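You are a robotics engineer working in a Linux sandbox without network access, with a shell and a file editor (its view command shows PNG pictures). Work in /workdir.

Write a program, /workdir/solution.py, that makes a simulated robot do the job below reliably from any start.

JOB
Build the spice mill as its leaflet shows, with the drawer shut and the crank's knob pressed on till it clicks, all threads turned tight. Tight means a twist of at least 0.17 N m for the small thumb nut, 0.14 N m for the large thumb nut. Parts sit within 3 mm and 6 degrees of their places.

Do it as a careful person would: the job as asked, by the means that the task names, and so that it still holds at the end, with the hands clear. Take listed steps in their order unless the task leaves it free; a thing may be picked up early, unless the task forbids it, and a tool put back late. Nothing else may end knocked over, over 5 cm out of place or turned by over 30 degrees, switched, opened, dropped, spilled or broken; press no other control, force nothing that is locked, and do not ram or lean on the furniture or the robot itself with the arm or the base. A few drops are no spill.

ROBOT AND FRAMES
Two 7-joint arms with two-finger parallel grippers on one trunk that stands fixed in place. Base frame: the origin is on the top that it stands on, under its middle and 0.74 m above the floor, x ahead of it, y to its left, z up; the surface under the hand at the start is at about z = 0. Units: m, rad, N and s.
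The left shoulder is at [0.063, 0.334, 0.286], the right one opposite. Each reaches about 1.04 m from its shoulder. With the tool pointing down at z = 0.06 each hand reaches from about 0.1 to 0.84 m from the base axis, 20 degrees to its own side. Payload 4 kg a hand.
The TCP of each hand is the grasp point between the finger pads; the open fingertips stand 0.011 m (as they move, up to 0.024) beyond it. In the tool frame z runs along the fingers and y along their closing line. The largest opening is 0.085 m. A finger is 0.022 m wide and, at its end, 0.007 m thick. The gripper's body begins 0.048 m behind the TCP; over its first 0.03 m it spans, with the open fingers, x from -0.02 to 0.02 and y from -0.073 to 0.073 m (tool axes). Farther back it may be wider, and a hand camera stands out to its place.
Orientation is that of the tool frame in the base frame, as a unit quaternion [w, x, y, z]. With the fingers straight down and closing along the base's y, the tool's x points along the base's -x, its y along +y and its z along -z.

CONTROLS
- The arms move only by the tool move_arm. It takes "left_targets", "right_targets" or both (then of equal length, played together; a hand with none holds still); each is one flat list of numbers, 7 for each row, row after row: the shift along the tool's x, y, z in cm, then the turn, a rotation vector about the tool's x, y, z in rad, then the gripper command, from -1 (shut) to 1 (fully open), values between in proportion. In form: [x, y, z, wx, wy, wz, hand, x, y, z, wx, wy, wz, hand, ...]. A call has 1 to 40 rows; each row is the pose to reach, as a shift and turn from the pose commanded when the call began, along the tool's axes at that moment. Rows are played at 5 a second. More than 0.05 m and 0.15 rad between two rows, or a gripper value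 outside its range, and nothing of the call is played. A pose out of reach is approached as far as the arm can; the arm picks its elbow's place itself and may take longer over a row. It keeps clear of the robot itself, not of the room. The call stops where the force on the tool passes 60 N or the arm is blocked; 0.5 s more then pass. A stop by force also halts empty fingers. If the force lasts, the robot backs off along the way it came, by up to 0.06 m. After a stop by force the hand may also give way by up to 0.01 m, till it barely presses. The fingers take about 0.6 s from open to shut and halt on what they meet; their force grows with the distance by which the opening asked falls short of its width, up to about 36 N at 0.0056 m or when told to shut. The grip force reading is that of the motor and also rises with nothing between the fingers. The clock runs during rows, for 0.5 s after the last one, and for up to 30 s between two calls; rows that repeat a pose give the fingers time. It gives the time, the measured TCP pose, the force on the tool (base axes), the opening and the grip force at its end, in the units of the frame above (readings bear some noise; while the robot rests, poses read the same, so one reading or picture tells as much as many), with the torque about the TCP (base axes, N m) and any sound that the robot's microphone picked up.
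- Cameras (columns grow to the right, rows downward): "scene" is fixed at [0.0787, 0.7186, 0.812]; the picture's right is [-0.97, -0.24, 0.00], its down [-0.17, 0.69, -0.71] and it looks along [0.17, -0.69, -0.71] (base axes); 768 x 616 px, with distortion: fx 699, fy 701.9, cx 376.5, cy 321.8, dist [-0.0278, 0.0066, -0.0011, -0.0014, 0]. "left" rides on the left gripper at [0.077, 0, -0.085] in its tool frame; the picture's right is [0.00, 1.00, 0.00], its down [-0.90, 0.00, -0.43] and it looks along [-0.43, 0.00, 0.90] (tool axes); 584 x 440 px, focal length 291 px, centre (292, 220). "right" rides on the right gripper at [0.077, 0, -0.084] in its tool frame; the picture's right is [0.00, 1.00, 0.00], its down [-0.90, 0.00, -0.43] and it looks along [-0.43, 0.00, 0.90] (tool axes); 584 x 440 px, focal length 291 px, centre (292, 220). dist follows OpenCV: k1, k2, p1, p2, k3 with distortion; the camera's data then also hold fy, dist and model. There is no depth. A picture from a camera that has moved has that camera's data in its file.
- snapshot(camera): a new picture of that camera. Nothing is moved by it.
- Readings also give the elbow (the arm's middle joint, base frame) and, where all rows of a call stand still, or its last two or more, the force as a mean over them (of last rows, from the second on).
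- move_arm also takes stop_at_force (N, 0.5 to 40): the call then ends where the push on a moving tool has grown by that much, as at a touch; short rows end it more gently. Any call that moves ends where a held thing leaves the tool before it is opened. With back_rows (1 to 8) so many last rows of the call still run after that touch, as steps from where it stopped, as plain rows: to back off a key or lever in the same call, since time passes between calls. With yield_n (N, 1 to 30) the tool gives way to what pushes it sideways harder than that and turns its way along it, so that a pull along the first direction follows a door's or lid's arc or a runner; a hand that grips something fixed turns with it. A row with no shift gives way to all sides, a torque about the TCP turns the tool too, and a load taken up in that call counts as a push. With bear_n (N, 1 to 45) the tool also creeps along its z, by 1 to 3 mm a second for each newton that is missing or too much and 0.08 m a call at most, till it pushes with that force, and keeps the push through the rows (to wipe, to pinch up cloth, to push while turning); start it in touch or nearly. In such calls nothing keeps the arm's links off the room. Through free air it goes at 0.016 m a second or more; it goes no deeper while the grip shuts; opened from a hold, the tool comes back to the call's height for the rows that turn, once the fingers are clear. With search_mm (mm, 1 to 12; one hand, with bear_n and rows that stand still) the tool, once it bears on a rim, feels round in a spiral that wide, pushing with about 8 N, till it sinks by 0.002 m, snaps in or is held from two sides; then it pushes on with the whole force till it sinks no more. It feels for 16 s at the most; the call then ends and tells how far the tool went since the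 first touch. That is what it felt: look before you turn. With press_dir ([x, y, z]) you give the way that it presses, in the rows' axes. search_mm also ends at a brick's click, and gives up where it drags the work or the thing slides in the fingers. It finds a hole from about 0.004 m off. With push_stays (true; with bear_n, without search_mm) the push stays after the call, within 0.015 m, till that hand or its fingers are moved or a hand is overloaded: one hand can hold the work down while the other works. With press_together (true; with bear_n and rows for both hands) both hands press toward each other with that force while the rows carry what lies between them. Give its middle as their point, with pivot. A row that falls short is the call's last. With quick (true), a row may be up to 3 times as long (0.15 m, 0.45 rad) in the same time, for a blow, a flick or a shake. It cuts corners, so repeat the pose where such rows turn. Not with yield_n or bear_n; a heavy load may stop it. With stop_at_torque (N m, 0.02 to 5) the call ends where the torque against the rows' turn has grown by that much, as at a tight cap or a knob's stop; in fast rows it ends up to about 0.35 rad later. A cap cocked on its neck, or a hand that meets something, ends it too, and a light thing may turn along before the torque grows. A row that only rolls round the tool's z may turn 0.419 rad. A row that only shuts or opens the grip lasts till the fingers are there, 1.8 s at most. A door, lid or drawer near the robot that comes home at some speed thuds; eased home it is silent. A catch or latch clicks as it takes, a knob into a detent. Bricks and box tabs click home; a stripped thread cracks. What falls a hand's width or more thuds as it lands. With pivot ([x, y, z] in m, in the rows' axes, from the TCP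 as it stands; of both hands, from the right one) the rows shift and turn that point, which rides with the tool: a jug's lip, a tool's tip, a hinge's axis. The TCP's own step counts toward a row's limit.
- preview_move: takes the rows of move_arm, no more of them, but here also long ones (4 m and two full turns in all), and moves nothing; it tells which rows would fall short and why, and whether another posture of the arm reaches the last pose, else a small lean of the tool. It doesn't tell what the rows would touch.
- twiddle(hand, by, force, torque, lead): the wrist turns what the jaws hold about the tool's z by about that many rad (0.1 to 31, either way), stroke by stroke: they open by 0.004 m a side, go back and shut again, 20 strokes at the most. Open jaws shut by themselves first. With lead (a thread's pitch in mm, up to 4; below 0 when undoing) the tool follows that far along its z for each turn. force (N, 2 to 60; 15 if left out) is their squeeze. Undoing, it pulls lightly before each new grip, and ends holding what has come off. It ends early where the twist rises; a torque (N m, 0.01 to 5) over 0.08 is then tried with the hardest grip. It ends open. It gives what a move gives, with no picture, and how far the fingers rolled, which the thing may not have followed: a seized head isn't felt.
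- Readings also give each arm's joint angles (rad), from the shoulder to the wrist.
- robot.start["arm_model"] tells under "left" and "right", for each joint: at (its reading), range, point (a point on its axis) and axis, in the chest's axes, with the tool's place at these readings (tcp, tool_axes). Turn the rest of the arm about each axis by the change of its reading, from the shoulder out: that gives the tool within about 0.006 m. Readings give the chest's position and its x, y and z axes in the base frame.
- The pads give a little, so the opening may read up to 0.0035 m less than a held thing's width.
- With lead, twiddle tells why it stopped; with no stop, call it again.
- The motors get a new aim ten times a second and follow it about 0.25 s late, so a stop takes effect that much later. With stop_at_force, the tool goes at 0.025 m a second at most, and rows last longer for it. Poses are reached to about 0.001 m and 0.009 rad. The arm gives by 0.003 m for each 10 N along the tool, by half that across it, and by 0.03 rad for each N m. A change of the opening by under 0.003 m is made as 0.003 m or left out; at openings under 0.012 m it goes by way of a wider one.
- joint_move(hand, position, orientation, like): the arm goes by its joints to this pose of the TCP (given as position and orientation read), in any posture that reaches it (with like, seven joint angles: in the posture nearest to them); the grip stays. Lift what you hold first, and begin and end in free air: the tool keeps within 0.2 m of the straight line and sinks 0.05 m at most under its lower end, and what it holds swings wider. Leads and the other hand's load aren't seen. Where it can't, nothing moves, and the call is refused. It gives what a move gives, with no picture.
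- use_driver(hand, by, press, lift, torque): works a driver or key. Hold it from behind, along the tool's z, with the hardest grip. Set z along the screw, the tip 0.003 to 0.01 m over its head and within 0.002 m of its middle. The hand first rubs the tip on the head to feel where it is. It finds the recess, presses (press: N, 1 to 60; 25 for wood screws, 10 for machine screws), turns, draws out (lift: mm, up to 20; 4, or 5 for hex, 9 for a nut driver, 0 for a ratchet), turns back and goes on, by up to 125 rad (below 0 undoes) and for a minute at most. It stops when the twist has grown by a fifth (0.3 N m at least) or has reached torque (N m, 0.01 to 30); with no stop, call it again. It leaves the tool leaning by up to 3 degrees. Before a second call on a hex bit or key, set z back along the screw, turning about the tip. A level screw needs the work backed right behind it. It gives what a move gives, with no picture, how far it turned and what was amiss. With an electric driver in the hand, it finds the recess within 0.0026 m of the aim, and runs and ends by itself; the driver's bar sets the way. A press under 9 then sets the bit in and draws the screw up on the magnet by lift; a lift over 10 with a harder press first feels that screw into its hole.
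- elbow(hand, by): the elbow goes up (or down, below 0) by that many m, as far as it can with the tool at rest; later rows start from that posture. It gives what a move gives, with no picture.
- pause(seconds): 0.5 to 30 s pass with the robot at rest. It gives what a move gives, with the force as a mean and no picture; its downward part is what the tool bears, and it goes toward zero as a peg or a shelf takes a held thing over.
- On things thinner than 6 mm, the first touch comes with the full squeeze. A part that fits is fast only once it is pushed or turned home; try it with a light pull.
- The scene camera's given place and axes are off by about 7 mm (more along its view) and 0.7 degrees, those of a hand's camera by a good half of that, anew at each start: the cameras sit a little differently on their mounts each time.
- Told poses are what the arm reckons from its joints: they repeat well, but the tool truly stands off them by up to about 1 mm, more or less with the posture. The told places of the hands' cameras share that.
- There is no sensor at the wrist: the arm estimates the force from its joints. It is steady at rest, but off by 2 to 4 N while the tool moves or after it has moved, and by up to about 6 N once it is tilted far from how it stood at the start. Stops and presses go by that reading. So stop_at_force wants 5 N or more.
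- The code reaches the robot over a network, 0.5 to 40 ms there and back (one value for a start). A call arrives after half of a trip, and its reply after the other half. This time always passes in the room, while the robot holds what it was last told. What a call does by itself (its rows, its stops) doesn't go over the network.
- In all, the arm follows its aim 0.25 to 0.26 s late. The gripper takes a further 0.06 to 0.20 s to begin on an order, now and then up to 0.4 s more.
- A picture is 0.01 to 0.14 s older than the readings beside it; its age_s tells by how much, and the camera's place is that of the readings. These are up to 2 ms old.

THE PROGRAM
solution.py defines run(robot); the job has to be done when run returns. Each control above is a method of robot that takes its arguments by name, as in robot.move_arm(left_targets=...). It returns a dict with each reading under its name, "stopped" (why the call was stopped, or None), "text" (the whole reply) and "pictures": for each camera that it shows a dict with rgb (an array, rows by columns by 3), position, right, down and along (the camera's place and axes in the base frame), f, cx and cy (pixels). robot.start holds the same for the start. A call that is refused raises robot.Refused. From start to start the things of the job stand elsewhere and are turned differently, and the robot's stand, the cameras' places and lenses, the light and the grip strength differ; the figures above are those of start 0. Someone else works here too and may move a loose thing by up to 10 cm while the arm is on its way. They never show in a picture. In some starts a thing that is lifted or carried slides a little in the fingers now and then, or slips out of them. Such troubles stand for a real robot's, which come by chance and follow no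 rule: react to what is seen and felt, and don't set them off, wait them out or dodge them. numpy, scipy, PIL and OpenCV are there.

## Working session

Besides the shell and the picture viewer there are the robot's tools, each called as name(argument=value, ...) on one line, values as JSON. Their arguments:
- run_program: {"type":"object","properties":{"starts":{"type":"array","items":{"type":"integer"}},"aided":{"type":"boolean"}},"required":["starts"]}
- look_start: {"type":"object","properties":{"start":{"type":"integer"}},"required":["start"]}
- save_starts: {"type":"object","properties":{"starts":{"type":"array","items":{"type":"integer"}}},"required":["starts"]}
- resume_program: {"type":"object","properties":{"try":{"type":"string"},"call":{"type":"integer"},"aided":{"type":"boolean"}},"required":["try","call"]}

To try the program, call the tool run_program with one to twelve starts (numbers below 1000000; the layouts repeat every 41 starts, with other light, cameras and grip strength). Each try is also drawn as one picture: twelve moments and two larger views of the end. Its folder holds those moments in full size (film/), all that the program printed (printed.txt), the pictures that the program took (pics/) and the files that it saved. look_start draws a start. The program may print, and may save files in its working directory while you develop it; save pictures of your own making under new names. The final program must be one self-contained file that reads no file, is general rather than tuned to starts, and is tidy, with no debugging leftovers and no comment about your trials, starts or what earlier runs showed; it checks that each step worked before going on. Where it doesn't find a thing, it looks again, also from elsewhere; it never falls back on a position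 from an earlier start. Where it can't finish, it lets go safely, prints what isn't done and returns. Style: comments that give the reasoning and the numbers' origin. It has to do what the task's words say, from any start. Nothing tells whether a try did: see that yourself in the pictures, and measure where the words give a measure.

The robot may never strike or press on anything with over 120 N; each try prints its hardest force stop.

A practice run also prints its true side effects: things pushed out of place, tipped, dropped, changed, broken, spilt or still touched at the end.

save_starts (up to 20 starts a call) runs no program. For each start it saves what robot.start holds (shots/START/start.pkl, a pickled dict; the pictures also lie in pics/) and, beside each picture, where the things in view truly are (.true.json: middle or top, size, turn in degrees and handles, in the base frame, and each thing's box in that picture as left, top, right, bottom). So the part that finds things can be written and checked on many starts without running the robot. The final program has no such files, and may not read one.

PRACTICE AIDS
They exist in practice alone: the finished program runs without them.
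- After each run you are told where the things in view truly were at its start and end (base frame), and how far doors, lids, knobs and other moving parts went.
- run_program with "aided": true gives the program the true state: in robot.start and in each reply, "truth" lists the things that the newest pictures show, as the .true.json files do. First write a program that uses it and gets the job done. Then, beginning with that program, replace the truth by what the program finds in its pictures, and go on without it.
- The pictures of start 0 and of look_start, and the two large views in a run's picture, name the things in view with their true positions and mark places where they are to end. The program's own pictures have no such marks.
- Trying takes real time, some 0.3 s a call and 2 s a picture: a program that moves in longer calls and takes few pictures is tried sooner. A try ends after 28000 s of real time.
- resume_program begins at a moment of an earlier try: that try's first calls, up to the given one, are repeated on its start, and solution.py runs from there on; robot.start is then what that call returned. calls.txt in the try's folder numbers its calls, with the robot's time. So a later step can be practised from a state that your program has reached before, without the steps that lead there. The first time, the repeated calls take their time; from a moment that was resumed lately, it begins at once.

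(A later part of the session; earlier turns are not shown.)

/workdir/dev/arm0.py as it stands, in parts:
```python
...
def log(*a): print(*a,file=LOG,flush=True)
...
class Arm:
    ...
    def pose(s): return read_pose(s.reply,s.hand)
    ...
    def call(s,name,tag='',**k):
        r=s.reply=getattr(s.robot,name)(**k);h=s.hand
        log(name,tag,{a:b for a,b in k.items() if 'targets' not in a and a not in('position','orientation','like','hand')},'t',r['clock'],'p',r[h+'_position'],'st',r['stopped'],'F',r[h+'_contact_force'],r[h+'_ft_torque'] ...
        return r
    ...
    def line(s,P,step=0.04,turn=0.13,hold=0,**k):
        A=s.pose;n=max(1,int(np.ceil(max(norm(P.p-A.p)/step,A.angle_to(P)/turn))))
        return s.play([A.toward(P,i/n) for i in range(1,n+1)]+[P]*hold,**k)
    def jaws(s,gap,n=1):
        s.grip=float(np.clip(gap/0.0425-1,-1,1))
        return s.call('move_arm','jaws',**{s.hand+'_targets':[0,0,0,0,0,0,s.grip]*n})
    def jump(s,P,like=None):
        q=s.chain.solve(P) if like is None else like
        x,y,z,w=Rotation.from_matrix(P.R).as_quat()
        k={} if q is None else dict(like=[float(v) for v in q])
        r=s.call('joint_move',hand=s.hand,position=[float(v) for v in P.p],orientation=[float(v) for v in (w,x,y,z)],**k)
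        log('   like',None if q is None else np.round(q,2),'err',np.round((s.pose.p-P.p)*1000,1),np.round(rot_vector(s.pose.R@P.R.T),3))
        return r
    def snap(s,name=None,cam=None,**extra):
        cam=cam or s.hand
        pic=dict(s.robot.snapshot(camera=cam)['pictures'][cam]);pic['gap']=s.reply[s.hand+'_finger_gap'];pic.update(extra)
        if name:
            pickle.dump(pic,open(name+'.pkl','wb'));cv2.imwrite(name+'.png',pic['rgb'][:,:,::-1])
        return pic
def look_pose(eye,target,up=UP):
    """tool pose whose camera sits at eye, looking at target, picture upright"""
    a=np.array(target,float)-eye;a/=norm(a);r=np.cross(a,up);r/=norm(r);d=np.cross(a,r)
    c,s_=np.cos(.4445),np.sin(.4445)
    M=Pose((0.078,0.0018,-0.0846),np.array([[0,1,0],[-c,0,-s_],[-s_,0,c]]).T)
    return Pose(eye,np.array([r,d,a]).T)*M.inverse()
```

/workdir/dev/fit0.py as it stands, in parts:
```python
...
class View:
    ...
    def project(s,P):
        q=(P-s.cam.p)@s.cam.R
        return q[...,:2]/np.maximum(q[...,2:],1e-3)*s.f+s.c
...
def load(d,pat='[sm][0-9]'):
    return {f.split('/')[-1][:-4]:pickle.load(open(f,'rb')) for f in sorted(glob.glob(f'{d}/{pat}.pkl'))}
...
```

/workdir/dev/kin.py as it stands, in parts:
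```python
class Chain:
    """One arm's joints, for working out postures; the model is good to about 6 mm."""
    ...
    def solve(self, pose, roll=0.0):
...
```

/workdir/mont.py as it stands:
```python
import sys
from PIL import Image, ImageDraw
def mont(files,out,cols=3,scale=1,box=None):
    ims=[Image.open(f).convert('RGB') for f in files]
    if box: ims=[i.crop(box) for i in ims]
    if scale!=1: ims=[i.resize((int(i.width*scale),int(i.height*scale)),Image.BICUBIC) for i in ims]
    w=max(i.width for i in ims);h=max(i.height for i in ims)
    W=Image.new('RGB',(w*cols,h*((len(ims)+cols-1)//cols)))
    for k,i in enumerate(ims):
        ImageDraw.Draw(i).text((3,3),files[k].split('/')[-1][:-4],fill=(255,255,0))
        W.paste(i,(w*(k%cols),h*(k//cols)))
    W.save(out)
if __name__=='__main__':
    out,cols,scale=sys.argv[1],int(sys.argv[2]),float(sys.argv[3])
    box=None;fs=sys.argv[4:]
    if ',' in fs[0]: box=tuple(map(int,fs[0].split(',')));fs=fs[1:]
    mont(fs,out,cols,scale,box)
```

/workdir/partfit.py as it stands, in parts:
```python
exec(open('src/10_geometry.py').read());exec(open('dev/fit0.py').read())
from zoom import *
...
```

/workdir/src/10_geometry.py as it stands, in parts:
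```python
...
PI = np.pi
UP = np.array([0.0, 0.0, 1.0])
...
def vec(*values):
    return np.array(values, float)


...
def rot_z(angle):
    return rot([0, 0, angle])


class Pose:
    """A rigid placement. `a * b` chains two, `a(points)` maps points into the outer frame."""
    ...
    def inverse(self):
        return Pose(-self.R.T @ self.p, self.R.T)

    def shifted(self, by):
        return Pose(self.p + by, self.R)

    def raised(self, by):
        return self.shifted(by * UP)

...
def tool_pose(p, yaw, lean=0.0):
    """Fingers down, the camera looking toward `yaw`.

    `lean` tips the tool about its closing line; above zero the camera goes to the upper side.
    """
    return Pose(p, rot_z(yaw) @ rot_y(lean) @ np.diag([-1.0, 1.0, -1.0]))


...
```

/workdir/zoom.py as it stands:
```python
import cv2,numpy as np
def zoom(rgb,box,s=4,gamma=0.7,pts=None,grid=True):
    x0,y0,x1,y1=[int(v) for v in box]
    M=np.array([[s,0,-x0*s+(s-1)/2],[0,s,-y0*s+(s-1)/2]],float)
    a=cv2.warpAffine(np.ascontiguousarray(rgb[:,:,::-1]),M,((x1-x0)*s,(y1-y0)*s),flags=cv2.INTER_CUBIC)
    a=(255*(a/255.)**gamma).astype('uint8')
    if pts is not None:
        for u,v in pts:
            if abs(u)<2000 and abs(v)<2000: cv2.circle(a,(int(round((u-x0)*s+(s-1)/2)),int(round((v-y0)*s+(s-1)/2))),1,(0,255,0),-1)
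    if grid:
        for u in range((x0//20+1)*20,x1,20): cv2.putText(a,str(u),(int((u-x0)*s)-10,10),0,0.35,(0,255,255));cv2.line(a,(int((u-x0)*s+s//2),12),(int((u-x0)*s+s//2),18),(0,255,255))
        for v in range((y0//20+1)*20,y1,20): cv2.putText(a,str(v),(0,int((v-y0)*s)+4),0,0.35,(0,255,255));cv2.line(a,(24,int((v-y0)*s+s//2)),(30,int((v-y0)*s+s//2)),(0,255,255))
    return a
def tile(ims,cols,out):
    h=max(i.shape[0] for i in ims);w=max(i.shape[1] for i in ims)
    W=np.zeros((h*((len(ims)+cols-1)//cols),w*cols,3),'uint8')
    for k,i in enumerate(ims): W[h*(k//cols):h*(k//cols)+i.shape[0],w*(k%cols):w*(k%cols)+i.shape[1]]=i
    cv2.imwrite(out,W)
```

run_program(starts=[0])

```text
start 0: the program ran to its end; ended at 109 s after 35 calls; force stops 0; side effects: none; picture: runs/006_start0/film.png
truly, at the start (base frame, m): mill drawer middle [0.228, 0.168, 0.019], turned 116.0 degrees; lower burr middle [0.155, -0.204, 0.007], turned 97.0 degrees; copper bush middle [0.431, -0.26, 0.005], turned 90.0 degrees; upper burr middle [0.244, -0.009, 0.051], turned 142.0 degrees; green burr ring middle [0.46, -0.33, 0.018], turned -109.0 degrees; hopper middle [0.378, 0.215, 0.023], turned -83.0 degrees; pillar middle [0.426, -0.012, 0.018], turned 20.0 degrees; red fibre washer middle [0.235, 0.082, 0.004], turned -166.0 degrees; pillar middle [0.247, -0.095, 0.018], turned -42.0 degrees; red fibre washer middle [0.478, 0.079, 0.004], turned -12.0 degrees; hopper lid middle [0.448, -0.121, 0.011], turned -146.0 degrees; crank middle [0.366, -0.284, 0.014], turned 71.0 degrees; steel collar middle [0.249, -0.28, 0.004], turned -37.0 degrees; small thumb nut middle [0.182, 0.076, 0.007], turned 83.0 degrees; small thumb nut middle [0.248,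 0.344, 0.007], turned 76.0 degrees; large thumb nut middle [0.251, -0.157, 0.007], turned -129.0 degrees
truly, at the end (base frame, m): lower burr middle [0.155, -0.204, 0.007], turned 97.0 degrees; copper bush middle [0.431, -0.26, 0.005], turned 90.0 degrees; upper burr middle [0.244, -0.009, 0.051], turned 142.0 degrees; green burr ring middle [0.46, -0.33, 0.018], turned -109.0 degrees; pillar middle [0.426, -0.012, 0.018], turned 20.0 degrees; red fibre washer middle [0.235, 0.082, 0.004], turned -166.0 degrees; pillar middle [0.247, -0.095, 0.018], turned -42.0 degrees; red fibre washer middle [0.478, 0.079, 0.004], turned -12.0 degrees; hopper lid middle [0.448, -0.121, 0.011], turned -146.0 degrees; crank middle [0.366, -0.284, 0.014], turned 71.0 degrees; steel collar middle [0.249, -0.28, 0.004], turned -37.0 degrees; large thumb nut middle [0.251, -0.157, 0.007], turned -129.0 degrees; crank knob middle [0.183, -0.325, 0.013], turned -148.0 degrees; food waste caddy lid middle [0.547, -0.65, 0.366], turned to -0.0 degrees (shut 0.0, open 108.0); food waste caddy handle middle [0.642, -0.65, 0.323], turned to -94.0 degrees (shut -94.0, open 94.0); food waste caddy middle [0.548, -0.65, 0.264], turned -90.0 degrees
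truly, parts that move: food waste caddy lid turns from 0 (shut) to 108 (open) degrees: -0 at the start, -0 to -0 on the way, -0 at the end; food waste caddy handle turns from -94 (shut) to 94 (open) degrees: -94 at the start, -94 to -94 on the way, -94 at the end
```

```bash
cd /workdir && cut -c1-330 runs/006_start0/log.txt; python3 mont.py v/a.png 3 1 runs/006_start0/g_{side85,side0,front0,front40,front85,back85}.png;  python3 mont.py v/b.png 2 1.2 runs/006_start0/mill_?.png
```

```text
joint_move  {} t 3.3 p [0.3499, -0.2505, 0.3495] st None F [-0.5, 1.1, 2.6] [-0.25, 0.13, 0.18] gap 0.0851 0.2 q [ 0.44 -0.03  0.18  1.75  0.    1.42  2.88] {}
   like [ 0.26 -0.02  0.    1.74 -0.    1.42  2.88] err [-0.1 -0.5 -0.5] [ 0.    -0.002  0.002]
REFUSED it found no way there; nothing moved
move_arm jaws {} t 4.7 p [0.3499, -0.2504, 0.3496] st None F [-0.5, 1.2, 2.5] [-0.25, 0.12, 0.17] gap 0.0 28.9 q [ 0.44 -0.03  0.18  1.75  0.    1.42  2.87] {}
joint_move  {} t 18.9 p [0.3497, -0.2498, 0.35] st None F [0.8, -0.3, 0.9] [0.06, 0.16, 0.05] gap 0.0 29.2 q [ 0.31 -0.03  0.04  1.75  0.    1.42 -1.84] {}
   like [ 0.26 -0.02  0.    1.74  0.    1.42 -1.83] err [-0.3  0.2  0. ] [-0.001 -0.004  0.001]
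move_arm jaws {} t 19.8 p [0.3497, -0.2498, 0.3499] st None F [0.9, -0.1, 0.8] [0.05, 0.17, 0.06] gap 0.0201 0.0 q [ 0.31 -0.03  0.04  1.75  0.    1.42 -1.84] {}
move_arm jaws {} t 21.0 p [0.3497, -0.2498, 0.3499] st None F [0.8, -0.4, 0.8] [0.09, 0.16, 0.06] gap 0.0399 0.1 q [ 0.31 -0.03  0.04  1.75  0.    1.42 -1.84] {}
move_arm jaws {} t 22.0 p [0.3497, -0.2498, 0.3498] st None F [0.8, -0.4, 0.8] [0.09, 0.16, 0.06] gap 0.0601 0.0 q [ 0.31 -0.03  0.04  1.75  0.    1.42 -1.84] {}
move_arm jaws {} t 23.2 p [0.3497, -0.2498, 0.3498] st None F [0.8, -0.3, 0.8] [0.07, 0.15, 0.06] gap 0.0848 0.0 q [ 0.31 -0.03  0.04  1.75  0.    1.42 -1.84] {}
joint_move  {} t 33.0 p [0.3497, -0.2501, 0.35] st None F [0.1, 0.2, 1.1] [0.03, 0.06, 0.08] gap 0.0848 0.1 q [ 0.33 -0.02  0.06  1.74  0.    1.42  1.3 ] {}
   like [ 0.26 -0.02  0.    1.74 -0.    1.42  1.31] err [-0.3 -0.1  0. ] [-0.001  0.001 -0.   ]
joint_move  {} t 44.6 p [0.3497, -0.5504, 0.3502] st None F [2.4, 1.8, 2.3] [-0.26, 0.66, -0.01] gap 0.0848 0.1 q [-0.6   0.13  0.07  1.58 -0.01  1.44 -2.47] {}
   like [-0.65  0.13  0.    1.58  0.    1.43 -2.49] err [-0.3 -0.4  0.2] [0.004 0.002 0.004]
REFUSED it found no way there; nothing moved
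joint_move  {} t 61.0 p [0.3456, 0.1804, 0.1777] st None F [-2.5, -3.4, -0.8] [-0.1, -0.03, 0.53] gap 0.0851 0.2 q [-0.48  1.12  0.04  2.18 -1.06  1.58 -2.97] {}
   like [-0.51  1.13  0.    2.18 -1.06  1.55 -3.  ] err [-0.2 -0.  -0.1] [ 0.001 -0.005 -0.001]
joint_move  {} t 75.1 p [0.1201, 0.6594, 0.4502] st None F [1.1, -1.2, -0.3] [0.09, 0.17, 0.05] gap 0.0851 0.1 q [ 0.7  -0.6   1.18  1.37  0.6   1.96  1.66] {}
   like [ 1.75 -1.17  0.    1.34 -0.    2.97 -0.75] err [ 0.1 -0.6  0.2] [0.002 0.004 0.003]
joint_move  {} t 90.3 p [0.3503, -0.1498, 0.35] st None F [0.5, 0.0, -1.0] [0.13, 0.0, -0.04] gap 0.0848 0.1 q [ 0.47  0.08 -0.09  1.64  0.01  1.42  2.58] {}
   like [ 0.55  0.07  0.    1.65 -0.    1.42  2.59] err [0.3 0.2 0. ] [ 0.     0.    -0.002]
REFUSED it found no way there; nothing moved
joint_move  {} t 91.1 p [0.3503, -0.1499, 0.35] st None F [0.4, 0.1, -1.1] [0.13, -0.01, -0.04] gap 0.0848 0.0 q [ 0.47  0.08 -0.09  1.64  0.    1.42  2.58] {}
   like [ 0.55  0.07  0.    1.65 -0.    1.42  2.59] err [0.3 0.1 0. ] [ 0.     0.    -0.004]
joint_move  {} t 100.8 p [0.3502, -0.1504, 0.3497] st None F [0.7, 0.3, 0.6] [-0.03, 0.13, 0.04] gap 0.0848 0.1 q [ 0.58  0.07  0.03  1.65 -0.    1.42 -0.55] {}
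   like [ 0.55  0.07  0.    1.65  0.    1.42 -0.55] err [ 0.2 -0.4 -0.3] [ 0.002  0.002 -0.002]
joint_move  {} t 103.9 p [0.1499, 0.1, 0.2998] st None F [0.8, -0.6, 0.1] [0.36, 0.17, 0.01] gap 0.0848 0.0 q [ 1.32  0.32 -0.05  1.49  0.02  1.33 -1.38] {}
   like [ 1.36  0.32  0.    1.49  0.    1.33 -1.36] err [-0.1  0.  -0.2] [ 0.002 -0.    -0.002]
joint_move  {} t 108.8 p [0.5497, -0.5001, 0.4] st None F [0.5, -0.9, 0.7] [0.22, 0.19, 0.04] gap 0.0848 0.2 q [-0.32  0.52  0.03  0.87 -0.01  1.75 -2.8 ] {}
   like [-0.34  0.52  0.    0.86  0.    1.76 -2.8 ] err [-0.3 -0.1  0. ] [-0.002 -0.004  0.002]
```

View /workdir/v/a.png

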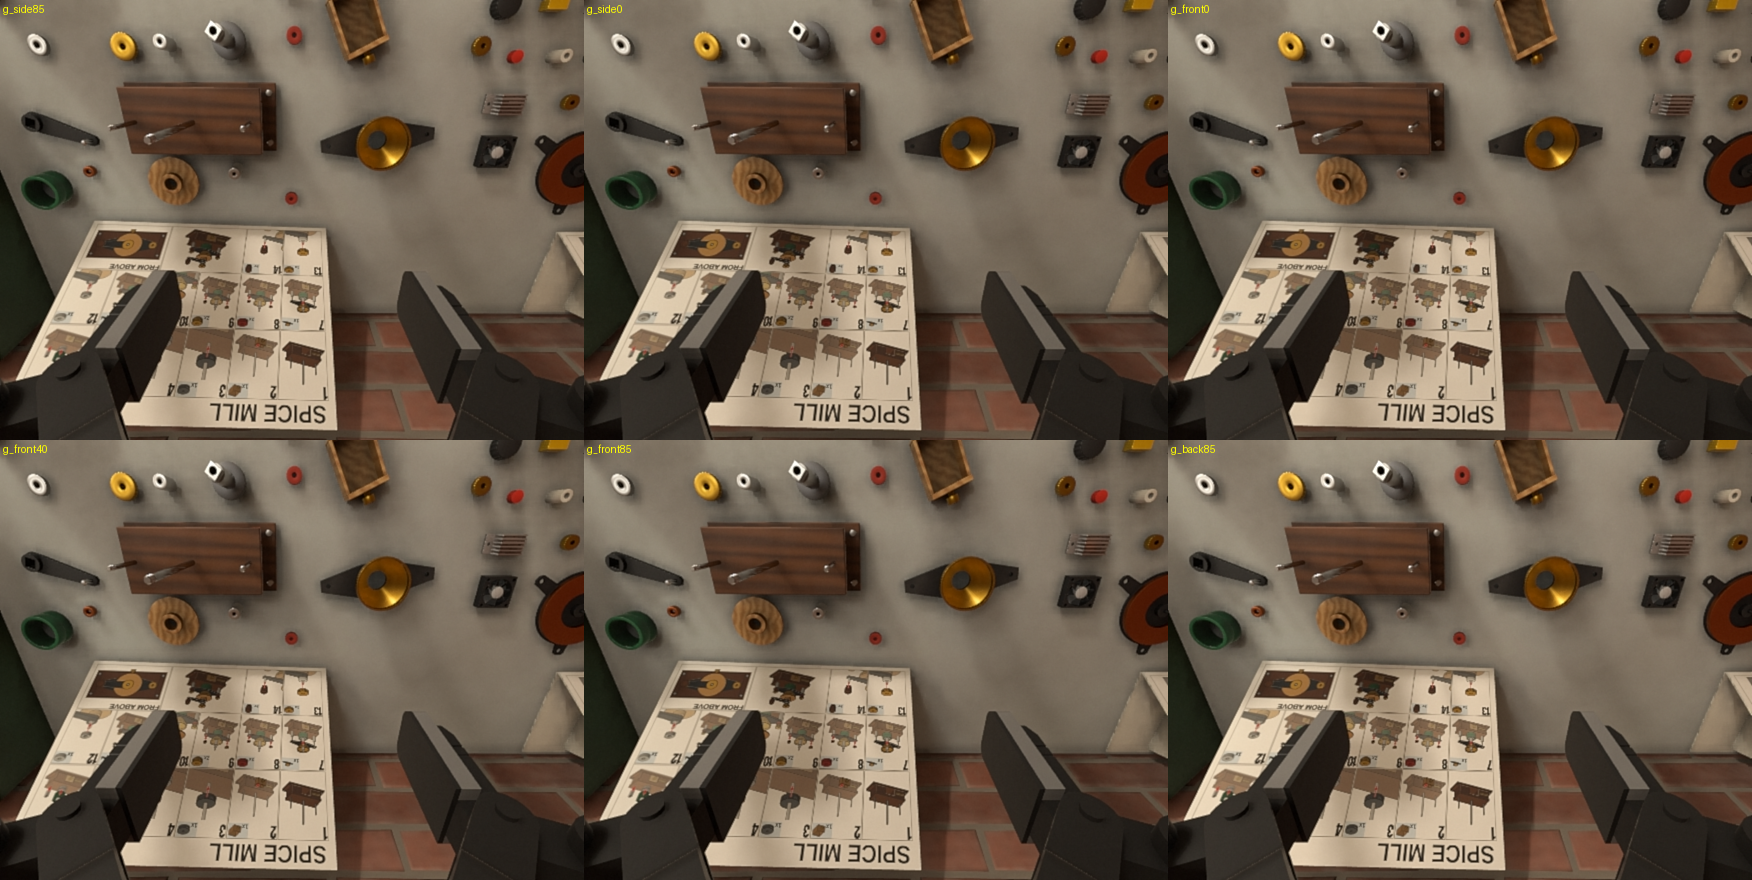

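```bash
cd /workdir && cat > dev/e4.py <<'E'
def run(robot):
    R=Arm(robot);L=Arm(robot,'left')
    def tr(f,*a,**k):
        try: return f(*a,**k)
        except robot.Refused as e: log('REFUSED',e)
    tr(R.jump,tool_pose((0.42,-0.25,0.22),0))
    tr(L.jump,look_pose(vec(0.42,0.06,0.36),(0.42,-0.25,0.32),-UP))
    def sn(n): L.snap(n,tool=(R.pose.p,R.pose.R),rgap=R.reply['right_finger_gap'],q=R.q)
    sn('g_side85')
    R.jaws(0.0);sn('g_side0')
    tr(R.jump,tool_pose((0.42,-0.25,0.22),-PI/2));sn('g_back0')
    for g in (0.02,0.04,0.06,0.085):
        R.jaws(g);sn('g_back%d'%(g*1000));R.snap('own%d'%(g*1000))
    tr(R.jump,tool_pose((0.42,-0.25,0.22),PI/2));sn('g_front85')
    tr(R.jump,tool_pose((0.35,-0.55,0.35),PI/2))
    tr(L.jump,look_pose(vec(0.344,0.20,0.17),(0.344,-0.057,0.10),-UP));sn('mill_b')
    tr(L.jump,tool_pose((0.35,0.35,0.35),0))
    tr(R.jump,tool_pose((0.3,-0.15,0.35),PI))
    tr(R.jump,look_pose(vec(0.17,-0.13,0.17),(0.344,-0.057,0.10),-UP));R.snap('mill_c')
E
cat > t4.py <<'E'
for f in ('src/10_geometry.py','dev/kin.py','dev/arm0.py'): exec(open(f).read())
s=pickle.load(open('shots/0/start.pkl','rb'))
C={h:Chain(s['arm_model'][h],np.array(s['chest position'])) for h in('left','right')}
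for h,P in [('left',look_pose(vec(0.42,0.06,0.36),(0.42,-0.25,0.32),-UP)),('left',look_pose(vec(0.344,0.20,0.17),(0.344,-0.057,0.10),-UP)),('right',look_pose(vec(0.17,-0.13,0.17),(0.344,-0.057,0.10),-UP)),('right',look_pose(vec(0.17,-0.13,0.22),(0.344,-0.057,0.10),-UP))]:
    print(P.p,P.R[:,2],[C[h].solve(P,r) for r in (0,.6,-.6)])
E
python3 t4.py; cat src/10_geometry.py dev/kin.py dev/arm0.py dev/e4.py > solution.py
```

```text
[ 0.4182 -0.0534  0.3797] [ 0.     -0.8404 -0.542 ] [array([ 0.3291,  0.2427,  0.    ,  1.814 , -1.1537,  1.055 , -1.2942]), array([ 0.805 ,  0.2624,  0.6   ,  1.83  , -1.2612,  1.208 , -1.2306]), array([-0.1383,  0.3001, -0.6   ,  1.7986, -1.0009,  0.8991, -1.3933])]
[0.3422 0.085  0.174 ] [ 0.     -0.7581 -0.6522] [array([ 0.0337,  0.4204,  0.    ,  2.3611, -1.3055,  0.903 , -0.4652]), array([ 0.4919,  0.4633,  0.6   ,  2.377 , -1.3504,  1.166 , -0.3917]), array([-0.4233,  0.5035, -0.6   ,  2.3459, -1.1915,  0.6295, -0.5923])]
[ 0.2766 -0.0872  0.1637] [ 0.6426  0.2696 -0.7172] [None, None, None]
[ 0.2731 -0.0887  0.1897] [ 0.4897  0.2055 -0.8473] [array([1.2302, 0.0075, 0.    , 2.5065, 1.0829, 0.461 , 1.3555]), array([ 1.8239, -0.0098,  0.6   ,  2.5224,  1.0926,  0.4616,  1.354 ]), array([ 0.6339,  0.0282, -0.6   ,  2.4911,  1.1037,  0.4741,  1.3394])]
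```

```bash
cd /workdir && sed -i 's/vec(0.17,-0.13,0.17)/vec(0.17,-0.13,0.22)/' dev/e4.py && cat src/10_geometry.py dev/kin.py dev/arm0.py dev/e4.py > solution.py
```

```text
(no output)
```

run_program(starts=[0])

```text
start 0: the program ran to its end; ended at 61 s after 28 calls; force stops 0; side effects: none; picture: runs/007_start0/film.png
truly, at the start (base frame, m): mill drawer middle [0.228, 0.168, 0.019], turned 116.0 degrees; lower burr middle [0.155, -0.204, 0.007], turned 97.0 degrees; copper bush middle [0.431, -0.26, 0.005], turned 90.0 degrees; upper burr middle [0.244, -0.009, 0.051], turned 142.0 degrees; green burr ring middle [0.46, -0.33, 0.018], turned -109.0 degrees; hopper middle [0.378, 0.215, 0.023], turned -83.0 degrees; pillar middle [0.426, -0.012, 0.018], turned 20.0 degrees; red fibre washer middle [0.235, 0.082, 0.004], turned -166.0 degrees; pillar middle [0.247, -0.095, 0.018], turned -42.0 degrees; red fibre washer middle [0.478, 0.079, 0.004], turned -12.0 degrees; hopper lid middle [0.448, -0.121, 0.011], turned -146.0 degrees; crank middle [0.366, -0.284, 0.014], turned 71.0 degrees; steel collar middle [0.249, -0.28, 0.004], turned -37.0 degrees; small thumb nut middle [0.182, 0.076, 0.007], turned 83.0 degrees; small thumb nut middle [0.248, 0.344, 0.007], turned 76.0 degrees; large thumb nut middle [0.251, -0.157, 0.007], turned -129.0 degrees
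truly, at the end (base frame, m): mill drawer middle [0.228, 0.168, 0.019], turned 116.0 degrees; lower burr middle [0.155, -0.204, 0.007], turned 97.0 degrees; copper bush middle [0.431, -0.26, 0.005], turned 90.0 degrees; upper burr middle [0.244, -0.009, 0.051], turned 142.0 degrees; green burr ring middle [0.46, -0.33, 0.018], turned -109.0 degrees; hopper middle [0.378, 0.215, 0.023], turned -83.0 degrees; pillar middle [0.426, -0.012, 0.018], turned 20.0 degrees; red fibre washer middle [0.235, 0.082, 0.004], turned -166.0 degrees; pillar middle [0.247, -0.095, 0.018], turned -42.0 degrees; red fibre washer middle [0.478, 0.079, 0.004], turned -12.0 degrees; hopper lid middle [0.448, -0.121, 0.011], turned -146.0 degrees; crank middle [0.366, -0.284, 0.014], turned 71.0 degrees; steel collar middle [0.249, -0.28, 0.004], turned -37.0 degrees; small thumb nut middle [0.182, 0.076, 0.007], turned 83.0 degrees; small thumb nut middle [0.248, 0.344, 0.007], turned 76.0 degrees; large thumb nut middle [0.251, -0.157, 0.007], turned -129.0 degrees
```

```bash
cd /workdir && grep -c REFUSED runs/007_start0/log.txt; python3 - <<'E'
from zoom import *
import pickle
ims=[]
for n in 'side85 side0 back0 back40 back85 front85'.split():
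    p=pickle.load(open(f'runs/007_start0/g_{n}.pkl','rb'))
    ims.append(zoom(p['rgb'][::-1,::-1],(150,100,434,360),2,gamma=0.5,grid=False))
tile(ims,3,'v/a.png')
E
python3 mont.py v/b.png 2 1.3 runs/007_start0/mill_?.png
```

```text
0
```

View /workdir/v/a.png

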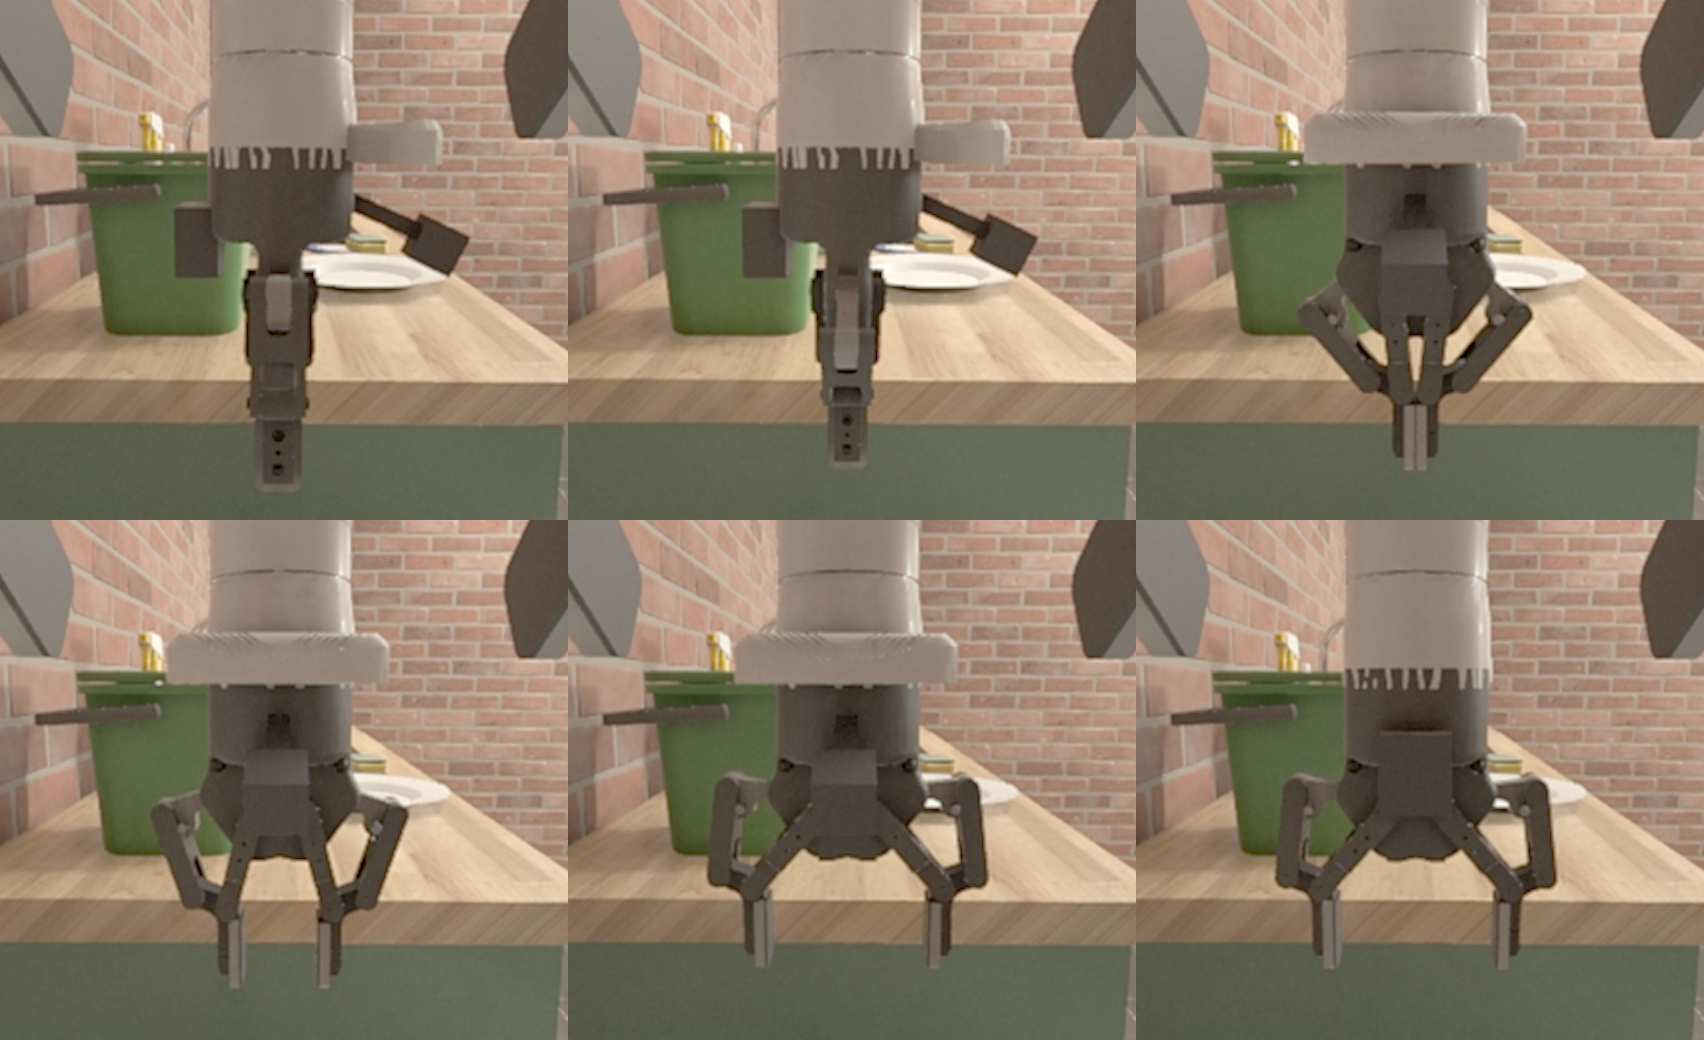

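View /workdir/v/b.png

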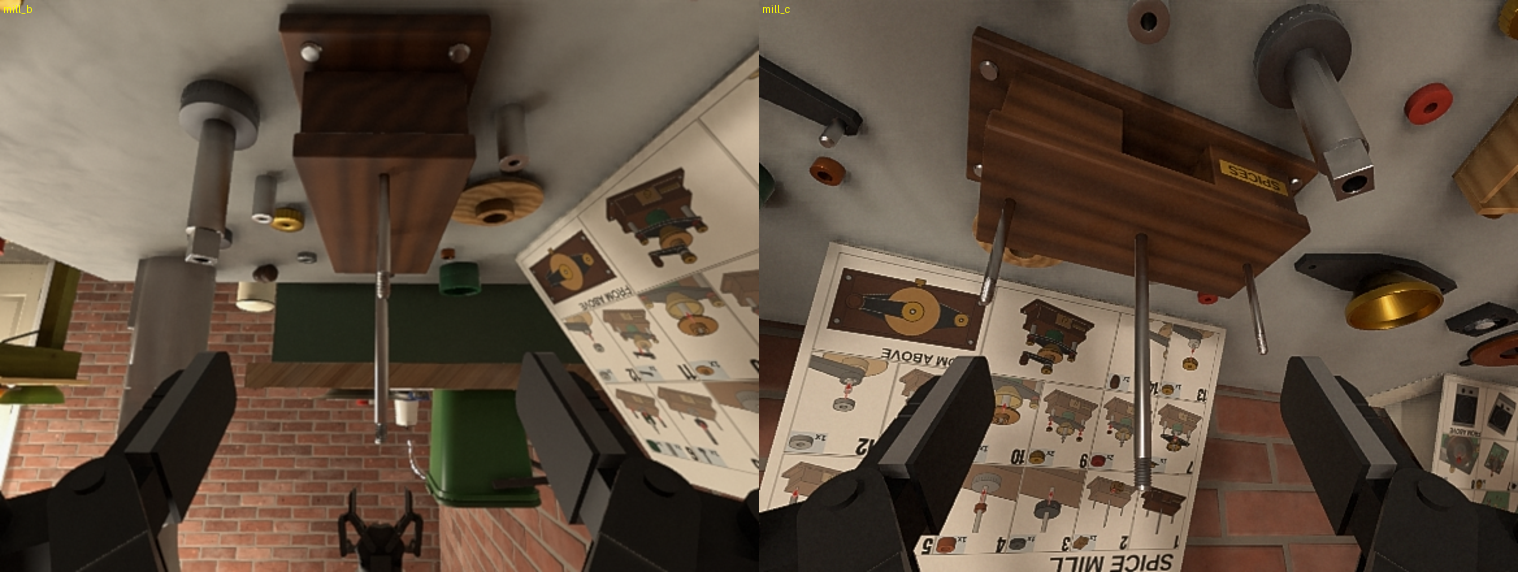

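```bash
cd /workdir && cat > rectify.py <<'E'
exec(open('src/10_geometry.py').read());exec(open('dev/fit0.py').read())
from zoom import tile
def plane(view,pose,u0,u1,v0,v1,s=4,gamma=.5,step=10):
    """rectify onto the pose's x-y plane; u right, v up (mm)"""
    U,V=np.meshgrid(np.arange(u0,u1,1/s),np.arange(v1,v0,-1/s))
    uv=view.project(pose(np.stack([U,V,0*U],-1)/1000))
    a=cv2.remap(np.ascontiguousarray(view.rgb[:,:,::-1]),uv.astype('f4'),None,cv2.INTER_CUBIC)
    a=(255*(a/255.)**gamma).astype('uint8');b=a.copy()
    for u in range(-(-u0//step)*step,u1,step):
        cv2.line(b,(int((u-u0)*s),0),(int((u-u0)*s),9999),(0,255,255),1)
        if u%(2*step)==0: cv2.putText(a,str(u),(int((u-u0)*s)-8,10),0,.4,(0,255,0))
    for v in range(-(-v0//step)*step,v1,step):
        cv2.line(b,(0,int((v1-v)*s)),(9999,int((v1-v)*s)),(0,255,255),1)
        if v%(2*step)==0: cv2.putText(a,str(v),(0,int((v1-v)*s)+4),0,.4,(0,255,0))
    return cv2.addWeighted(a,.8,b,.2,0)
def axes(p,u,v): return Pose(p,np.array([u,v,np.cross(u,v)],float).T)
E
cat > t5.py <<'E'
exec(open('rectify.py').read())
P=load('runs/007_start0','[gm]*')
ims=[]
for n in ['g_side85','g_back0','g_back40']:
    v=View(P[n]);T=Pose(*P[n]['tool'])
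    u=T.R[:,0] if 'side' in n else T.R[:,1]
    ims.append(plane(v,axes(T.p,u,-T.R[:,2]),-90,115,-30,230,3))
tile(ims,3,'v/a.png')
c=pickle.load(open('cal.pkl','rb'))[0];M=Pose((c[6],c[7],0),rot_z(c[8]))
v=View(P['mill_c'],c[:6]);v2=View(load('runs/005_start0')['m4'],c[:6])
ims=[plane(v,M*axes((0,0,0),(0,-1,0),(0,0,1)),-100,100,50,220,4),plane(v,M*axes((-0.040,0,0),(0,-1,0),(0,0,1)),-100,100,-10,80,4)]
tile(ims,2,'v/b.png');print(c)
E
python3 t5.py
```

```text
[-0.00219712  0.00156927  0.01025631 -0.00174131  0.00259111 -0.00234505  0.34385284 -0.0569654   0.00152082]
```

View /workdir/v/a.png

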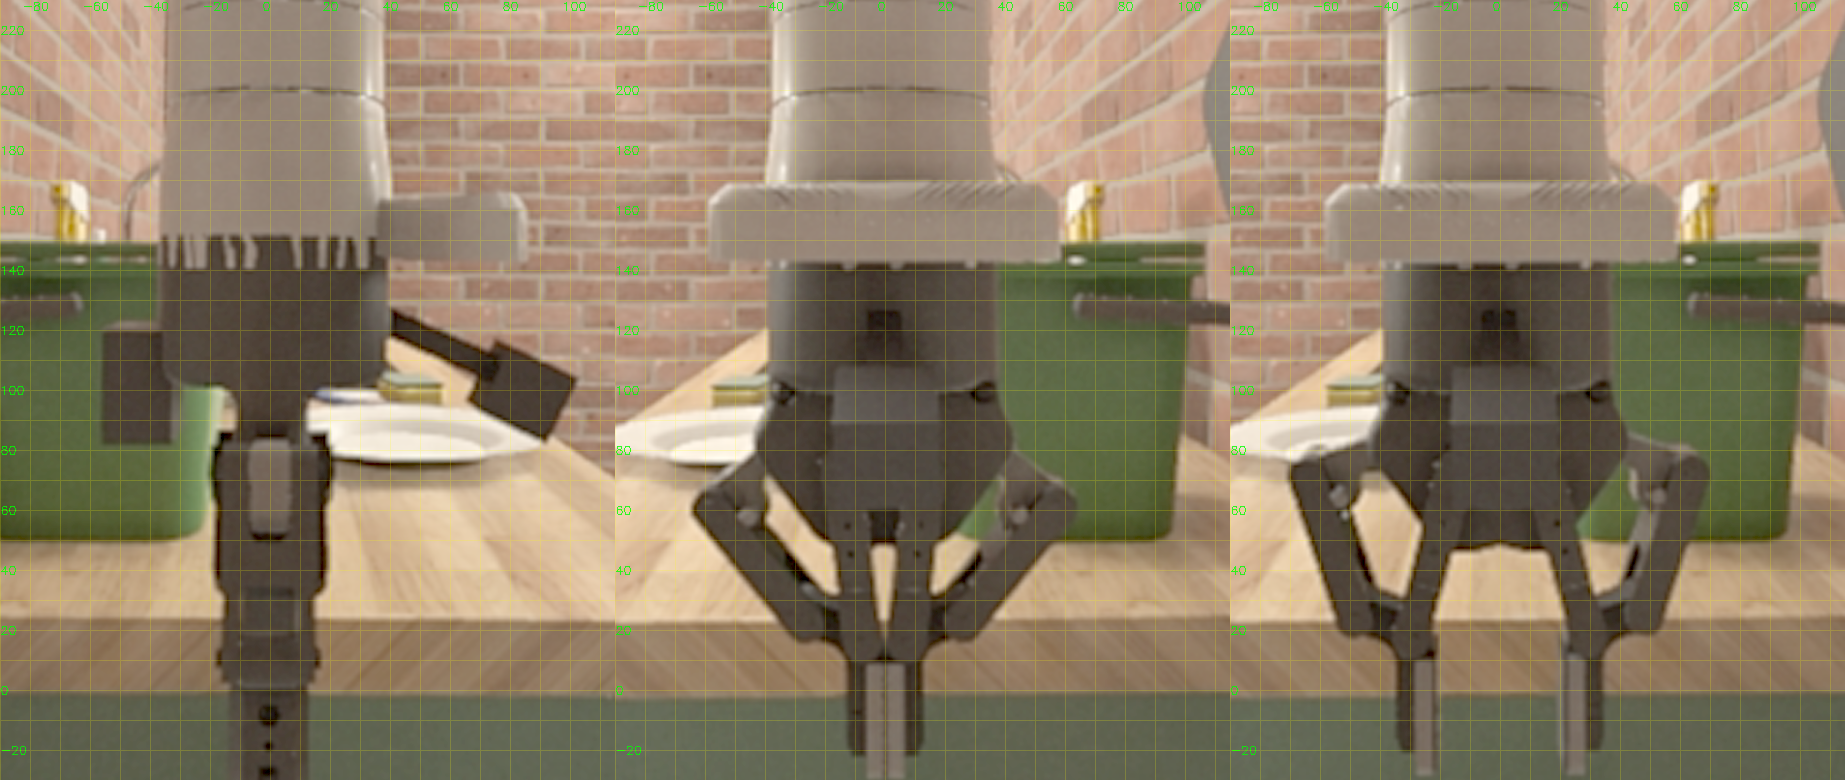

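View /workdir/v/b.png

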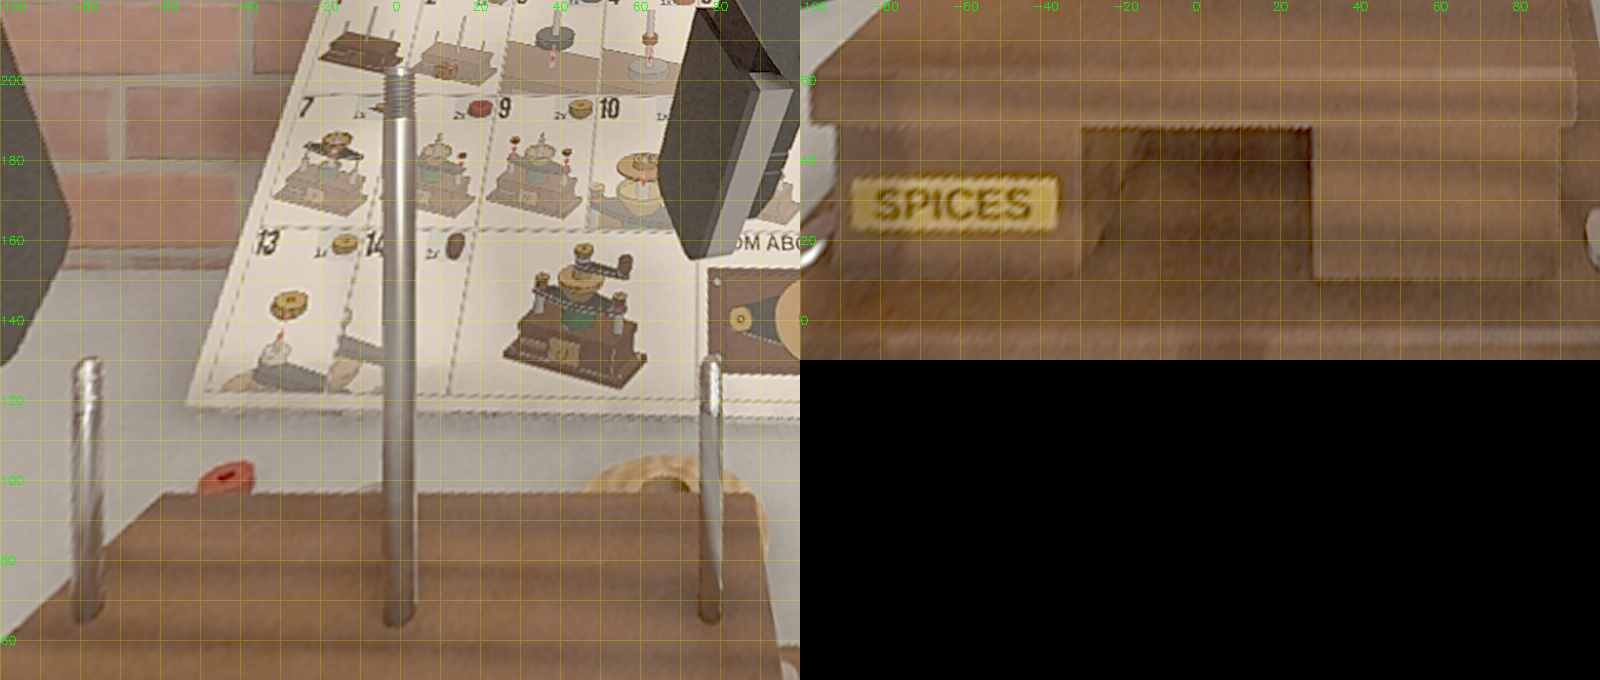

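```bash
cd /workdir
cat > dev/e5.py <<'E'
def tip(g): return 0.011+np.sqrt(0.05715**2-(g/2-0.005)**2)-0.0431
M=Pose((0.34385,-0.05697,0),rot_z(0.0015))
def at(p,yaw,lean,g,back=0.0):
    """tool pose with the point `back` behind the fingertips at p"""
    T=tool_pose(p,yaw,lean);return T.shifted(-T.R[:,2]*(tip(g)-back))
def pick(R,p,yaw,g,lean=0,name=None,back=0.0,op=0.016):
    T=at(p,yaw,lean,g,back)
    R.jump(Pose((*T.p[:2],0.26),T.R));R.jaws(min(g+op,0.085))
    R.line(T.raised(0.04));R.line(T.raised(0.01),step=0.015)
    if name: R.snap(name+'_pre')
    R.line(T,step=0.005);R.jaws(0)
    G=R.pose
    if name: R.snap(name+'_grip')
    R.line(T.raised(0.02),step=0.01);R.line(Pose((*T.p[:2],0.27),T.R))
    if name: R.snap(name+'_held')
    return G
def run(robot):
    R=Arm(robot);L=Arm(robot,'left')
    L.jump(tool_pose((0.25,0.55,0.45),0))
    R.jump(tool_pose((0.35,-0.2,0.25),0))
    for g in (0.0,0.02,0.045,0.07):
        R.jaws(g);R.line(at((0.35,-0.215,0.006),0,0,g));R.line(at((0.35,-0.215,-0.005),0,0,g),step=0.0005,stop_at_force=5)
        log('#### table',g,R.pose.p[2]-tip(g),R.reply['right_contact_force']);R.line(R.pose.raised(0.03))
    R.jaws(0);R.line(tool_pose((0.35,-0.2,0.26),0))
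    for y,z in ((0,0.203),(-0.078,0.130)):
        p=M(vec(0,y,z));R.line(tool_pose((*p[:2],0.26),0));R.line(at(p+0.006*UP,0,0,0));R.line(at(p-0.005*UP,0,0,0),step=0.0005,stop_at_force=5)
        log('#### rod',R.pose.p[2]-tip(0),R.reply['right_contact_force']);R.line(tool_pose((*p[:2],0.26),0))
    R.line(tool_pose((0.3,-0.2,0.27),0))
    G=pick(R,vec(0.155,-0.204,0.002),0.9,0.045,lean=0.45,name='lb')
    H=G.inverse()*Pose((0.155,-0.204,0))
    def tool_for(p,yaw): return Pose(p,rot_z(yaw))*H.inverse()
    top=M(vec(0,0,0.203))
    R.jump(tool_for(top+0.04*UP,-0.9));R.snap('lb_hover')
    for dx,dy in [(0,0),(1,0),(2,0),(3,0),(-1,0),(-2,0),(-3,0),(0,1),(0,2),(0,3),(0,-1),(0,-2),(0,-3)]:
        d=vec(dx,dy,0)/1000
        R.line(tool_for(top+d+0.004*UP,-0.9));R.line(tool_for(top+d+0.003*UP,-0.9));F0=np.array(R.reply['right_contact_force'])
        r=R.line(tool_for(top+d-0.012*UP,-0.9),step=0.001,stop_at_force=6)
        log('#### ins',dx,dy,np.round(((R.pose*H).p-top)*1000,1),r['stopped'],np.array(r['right_contact_force'])-F0)
        R.line(R.pose.raised(0.018),step=0.006)
    R.snap('lb_after')
    R.line(tool_for(top+0.003*UP,-0.9));R.line(tool_for(top-0.012*UP,-0.9),step=0.001,stop_at_force=6)
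    R.line(tool_for(top-0.058*UP,-0.9),step=0.005,stop_at_force=10);R.snap('lb_low')
    r=R.jaws(0.06);log(r['text']);r=R.call('pause',seconds=1);R.snap('lb_done')
    R.line(R.pose.raised(0.1))
E
sed -i 's/0.9,0.045,lean=0.45/0.9,0.045,lean=-0.3/' dev/e5.py
cat src/10_geometry.py dev/kin.py dev/arm0.py dev/e5.py > solution.py
cat > t4.py <<'E'
for f in ('src/10_geometry.py','dev/kin.py','dev/arm0.py','dev/e5.py'): exec(open(f).read())
s=pickle.load(open('shots/0/start.pkl','rb'))
C=Chain(s['arm_model']['right'],np.array(s['chest position']))
for l in (-.3,0,.3):
  T=at(vec(0.155,-0.204,0.002),0.9,l,0.045);print(l,T.R[:,2],C.solve(T),C.solve(Pose((*T.p[:2],0.26),T.R)))
E
python3 t4.py
```

```text
-0.3 [ 0.1837  0.2315 -0.9553] None [ 0.9413 -0.6265  0.      2.4248  0.0142  1.0436  3.095 ]
0 [ 0.  0. -1.] None [ 0.9155 -0.327   0.      2.2712  0.      1.1975  3.1261]
0.3 [-0.1837 -0.2315 -0.9553] [ 0.9095  0.6003  0.      2.4842 -0.008   0.3572  3.14  ] [ 0.9096 -0.0488  0.      2.118  -0.0029  1.3725  3.1331]
```

```bash
cd /workdir && sed -i 's/0.9,0.045,lean=-0.3/0.45,0.045,lean=0.45/' dev/e5.py
cat src/10_geometry.py dev/kin.py dev/arm0.py dev/e5.py > solution.py
cat > t4.py <<'E'
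for f in ('src/10_geometry.py','dev/kin.py','dev/arm0.py','dev/e5.py'): exec(open(f).read())
s=pickle.load(open('shots/0/start.pkl','rb'))
C=Chain(s['arm_model']['right'],np.array(s['chest position']))
T=at(vec(0.155,-0.204,0.002),0.45,0.45,0.045);print(C.solve(T),C.solve(Pose((*T.p[:2],0.26),T.R)))
print(C.solve(tool_pose((0.344,-0.057,0.25),-0.45,0.45)))
E
python3 t4.py
```

```text
[ 0.6931  0.6766  0.      2.3692 -0.2039  0.5435  3.0971] [ 0.6931  0.0644  0.      2.066  -0.1057  1.4504  2.9347]
[ 0.4834  0.4325  0.      1.5962 -0.3625  1.4043  2.3219]
```

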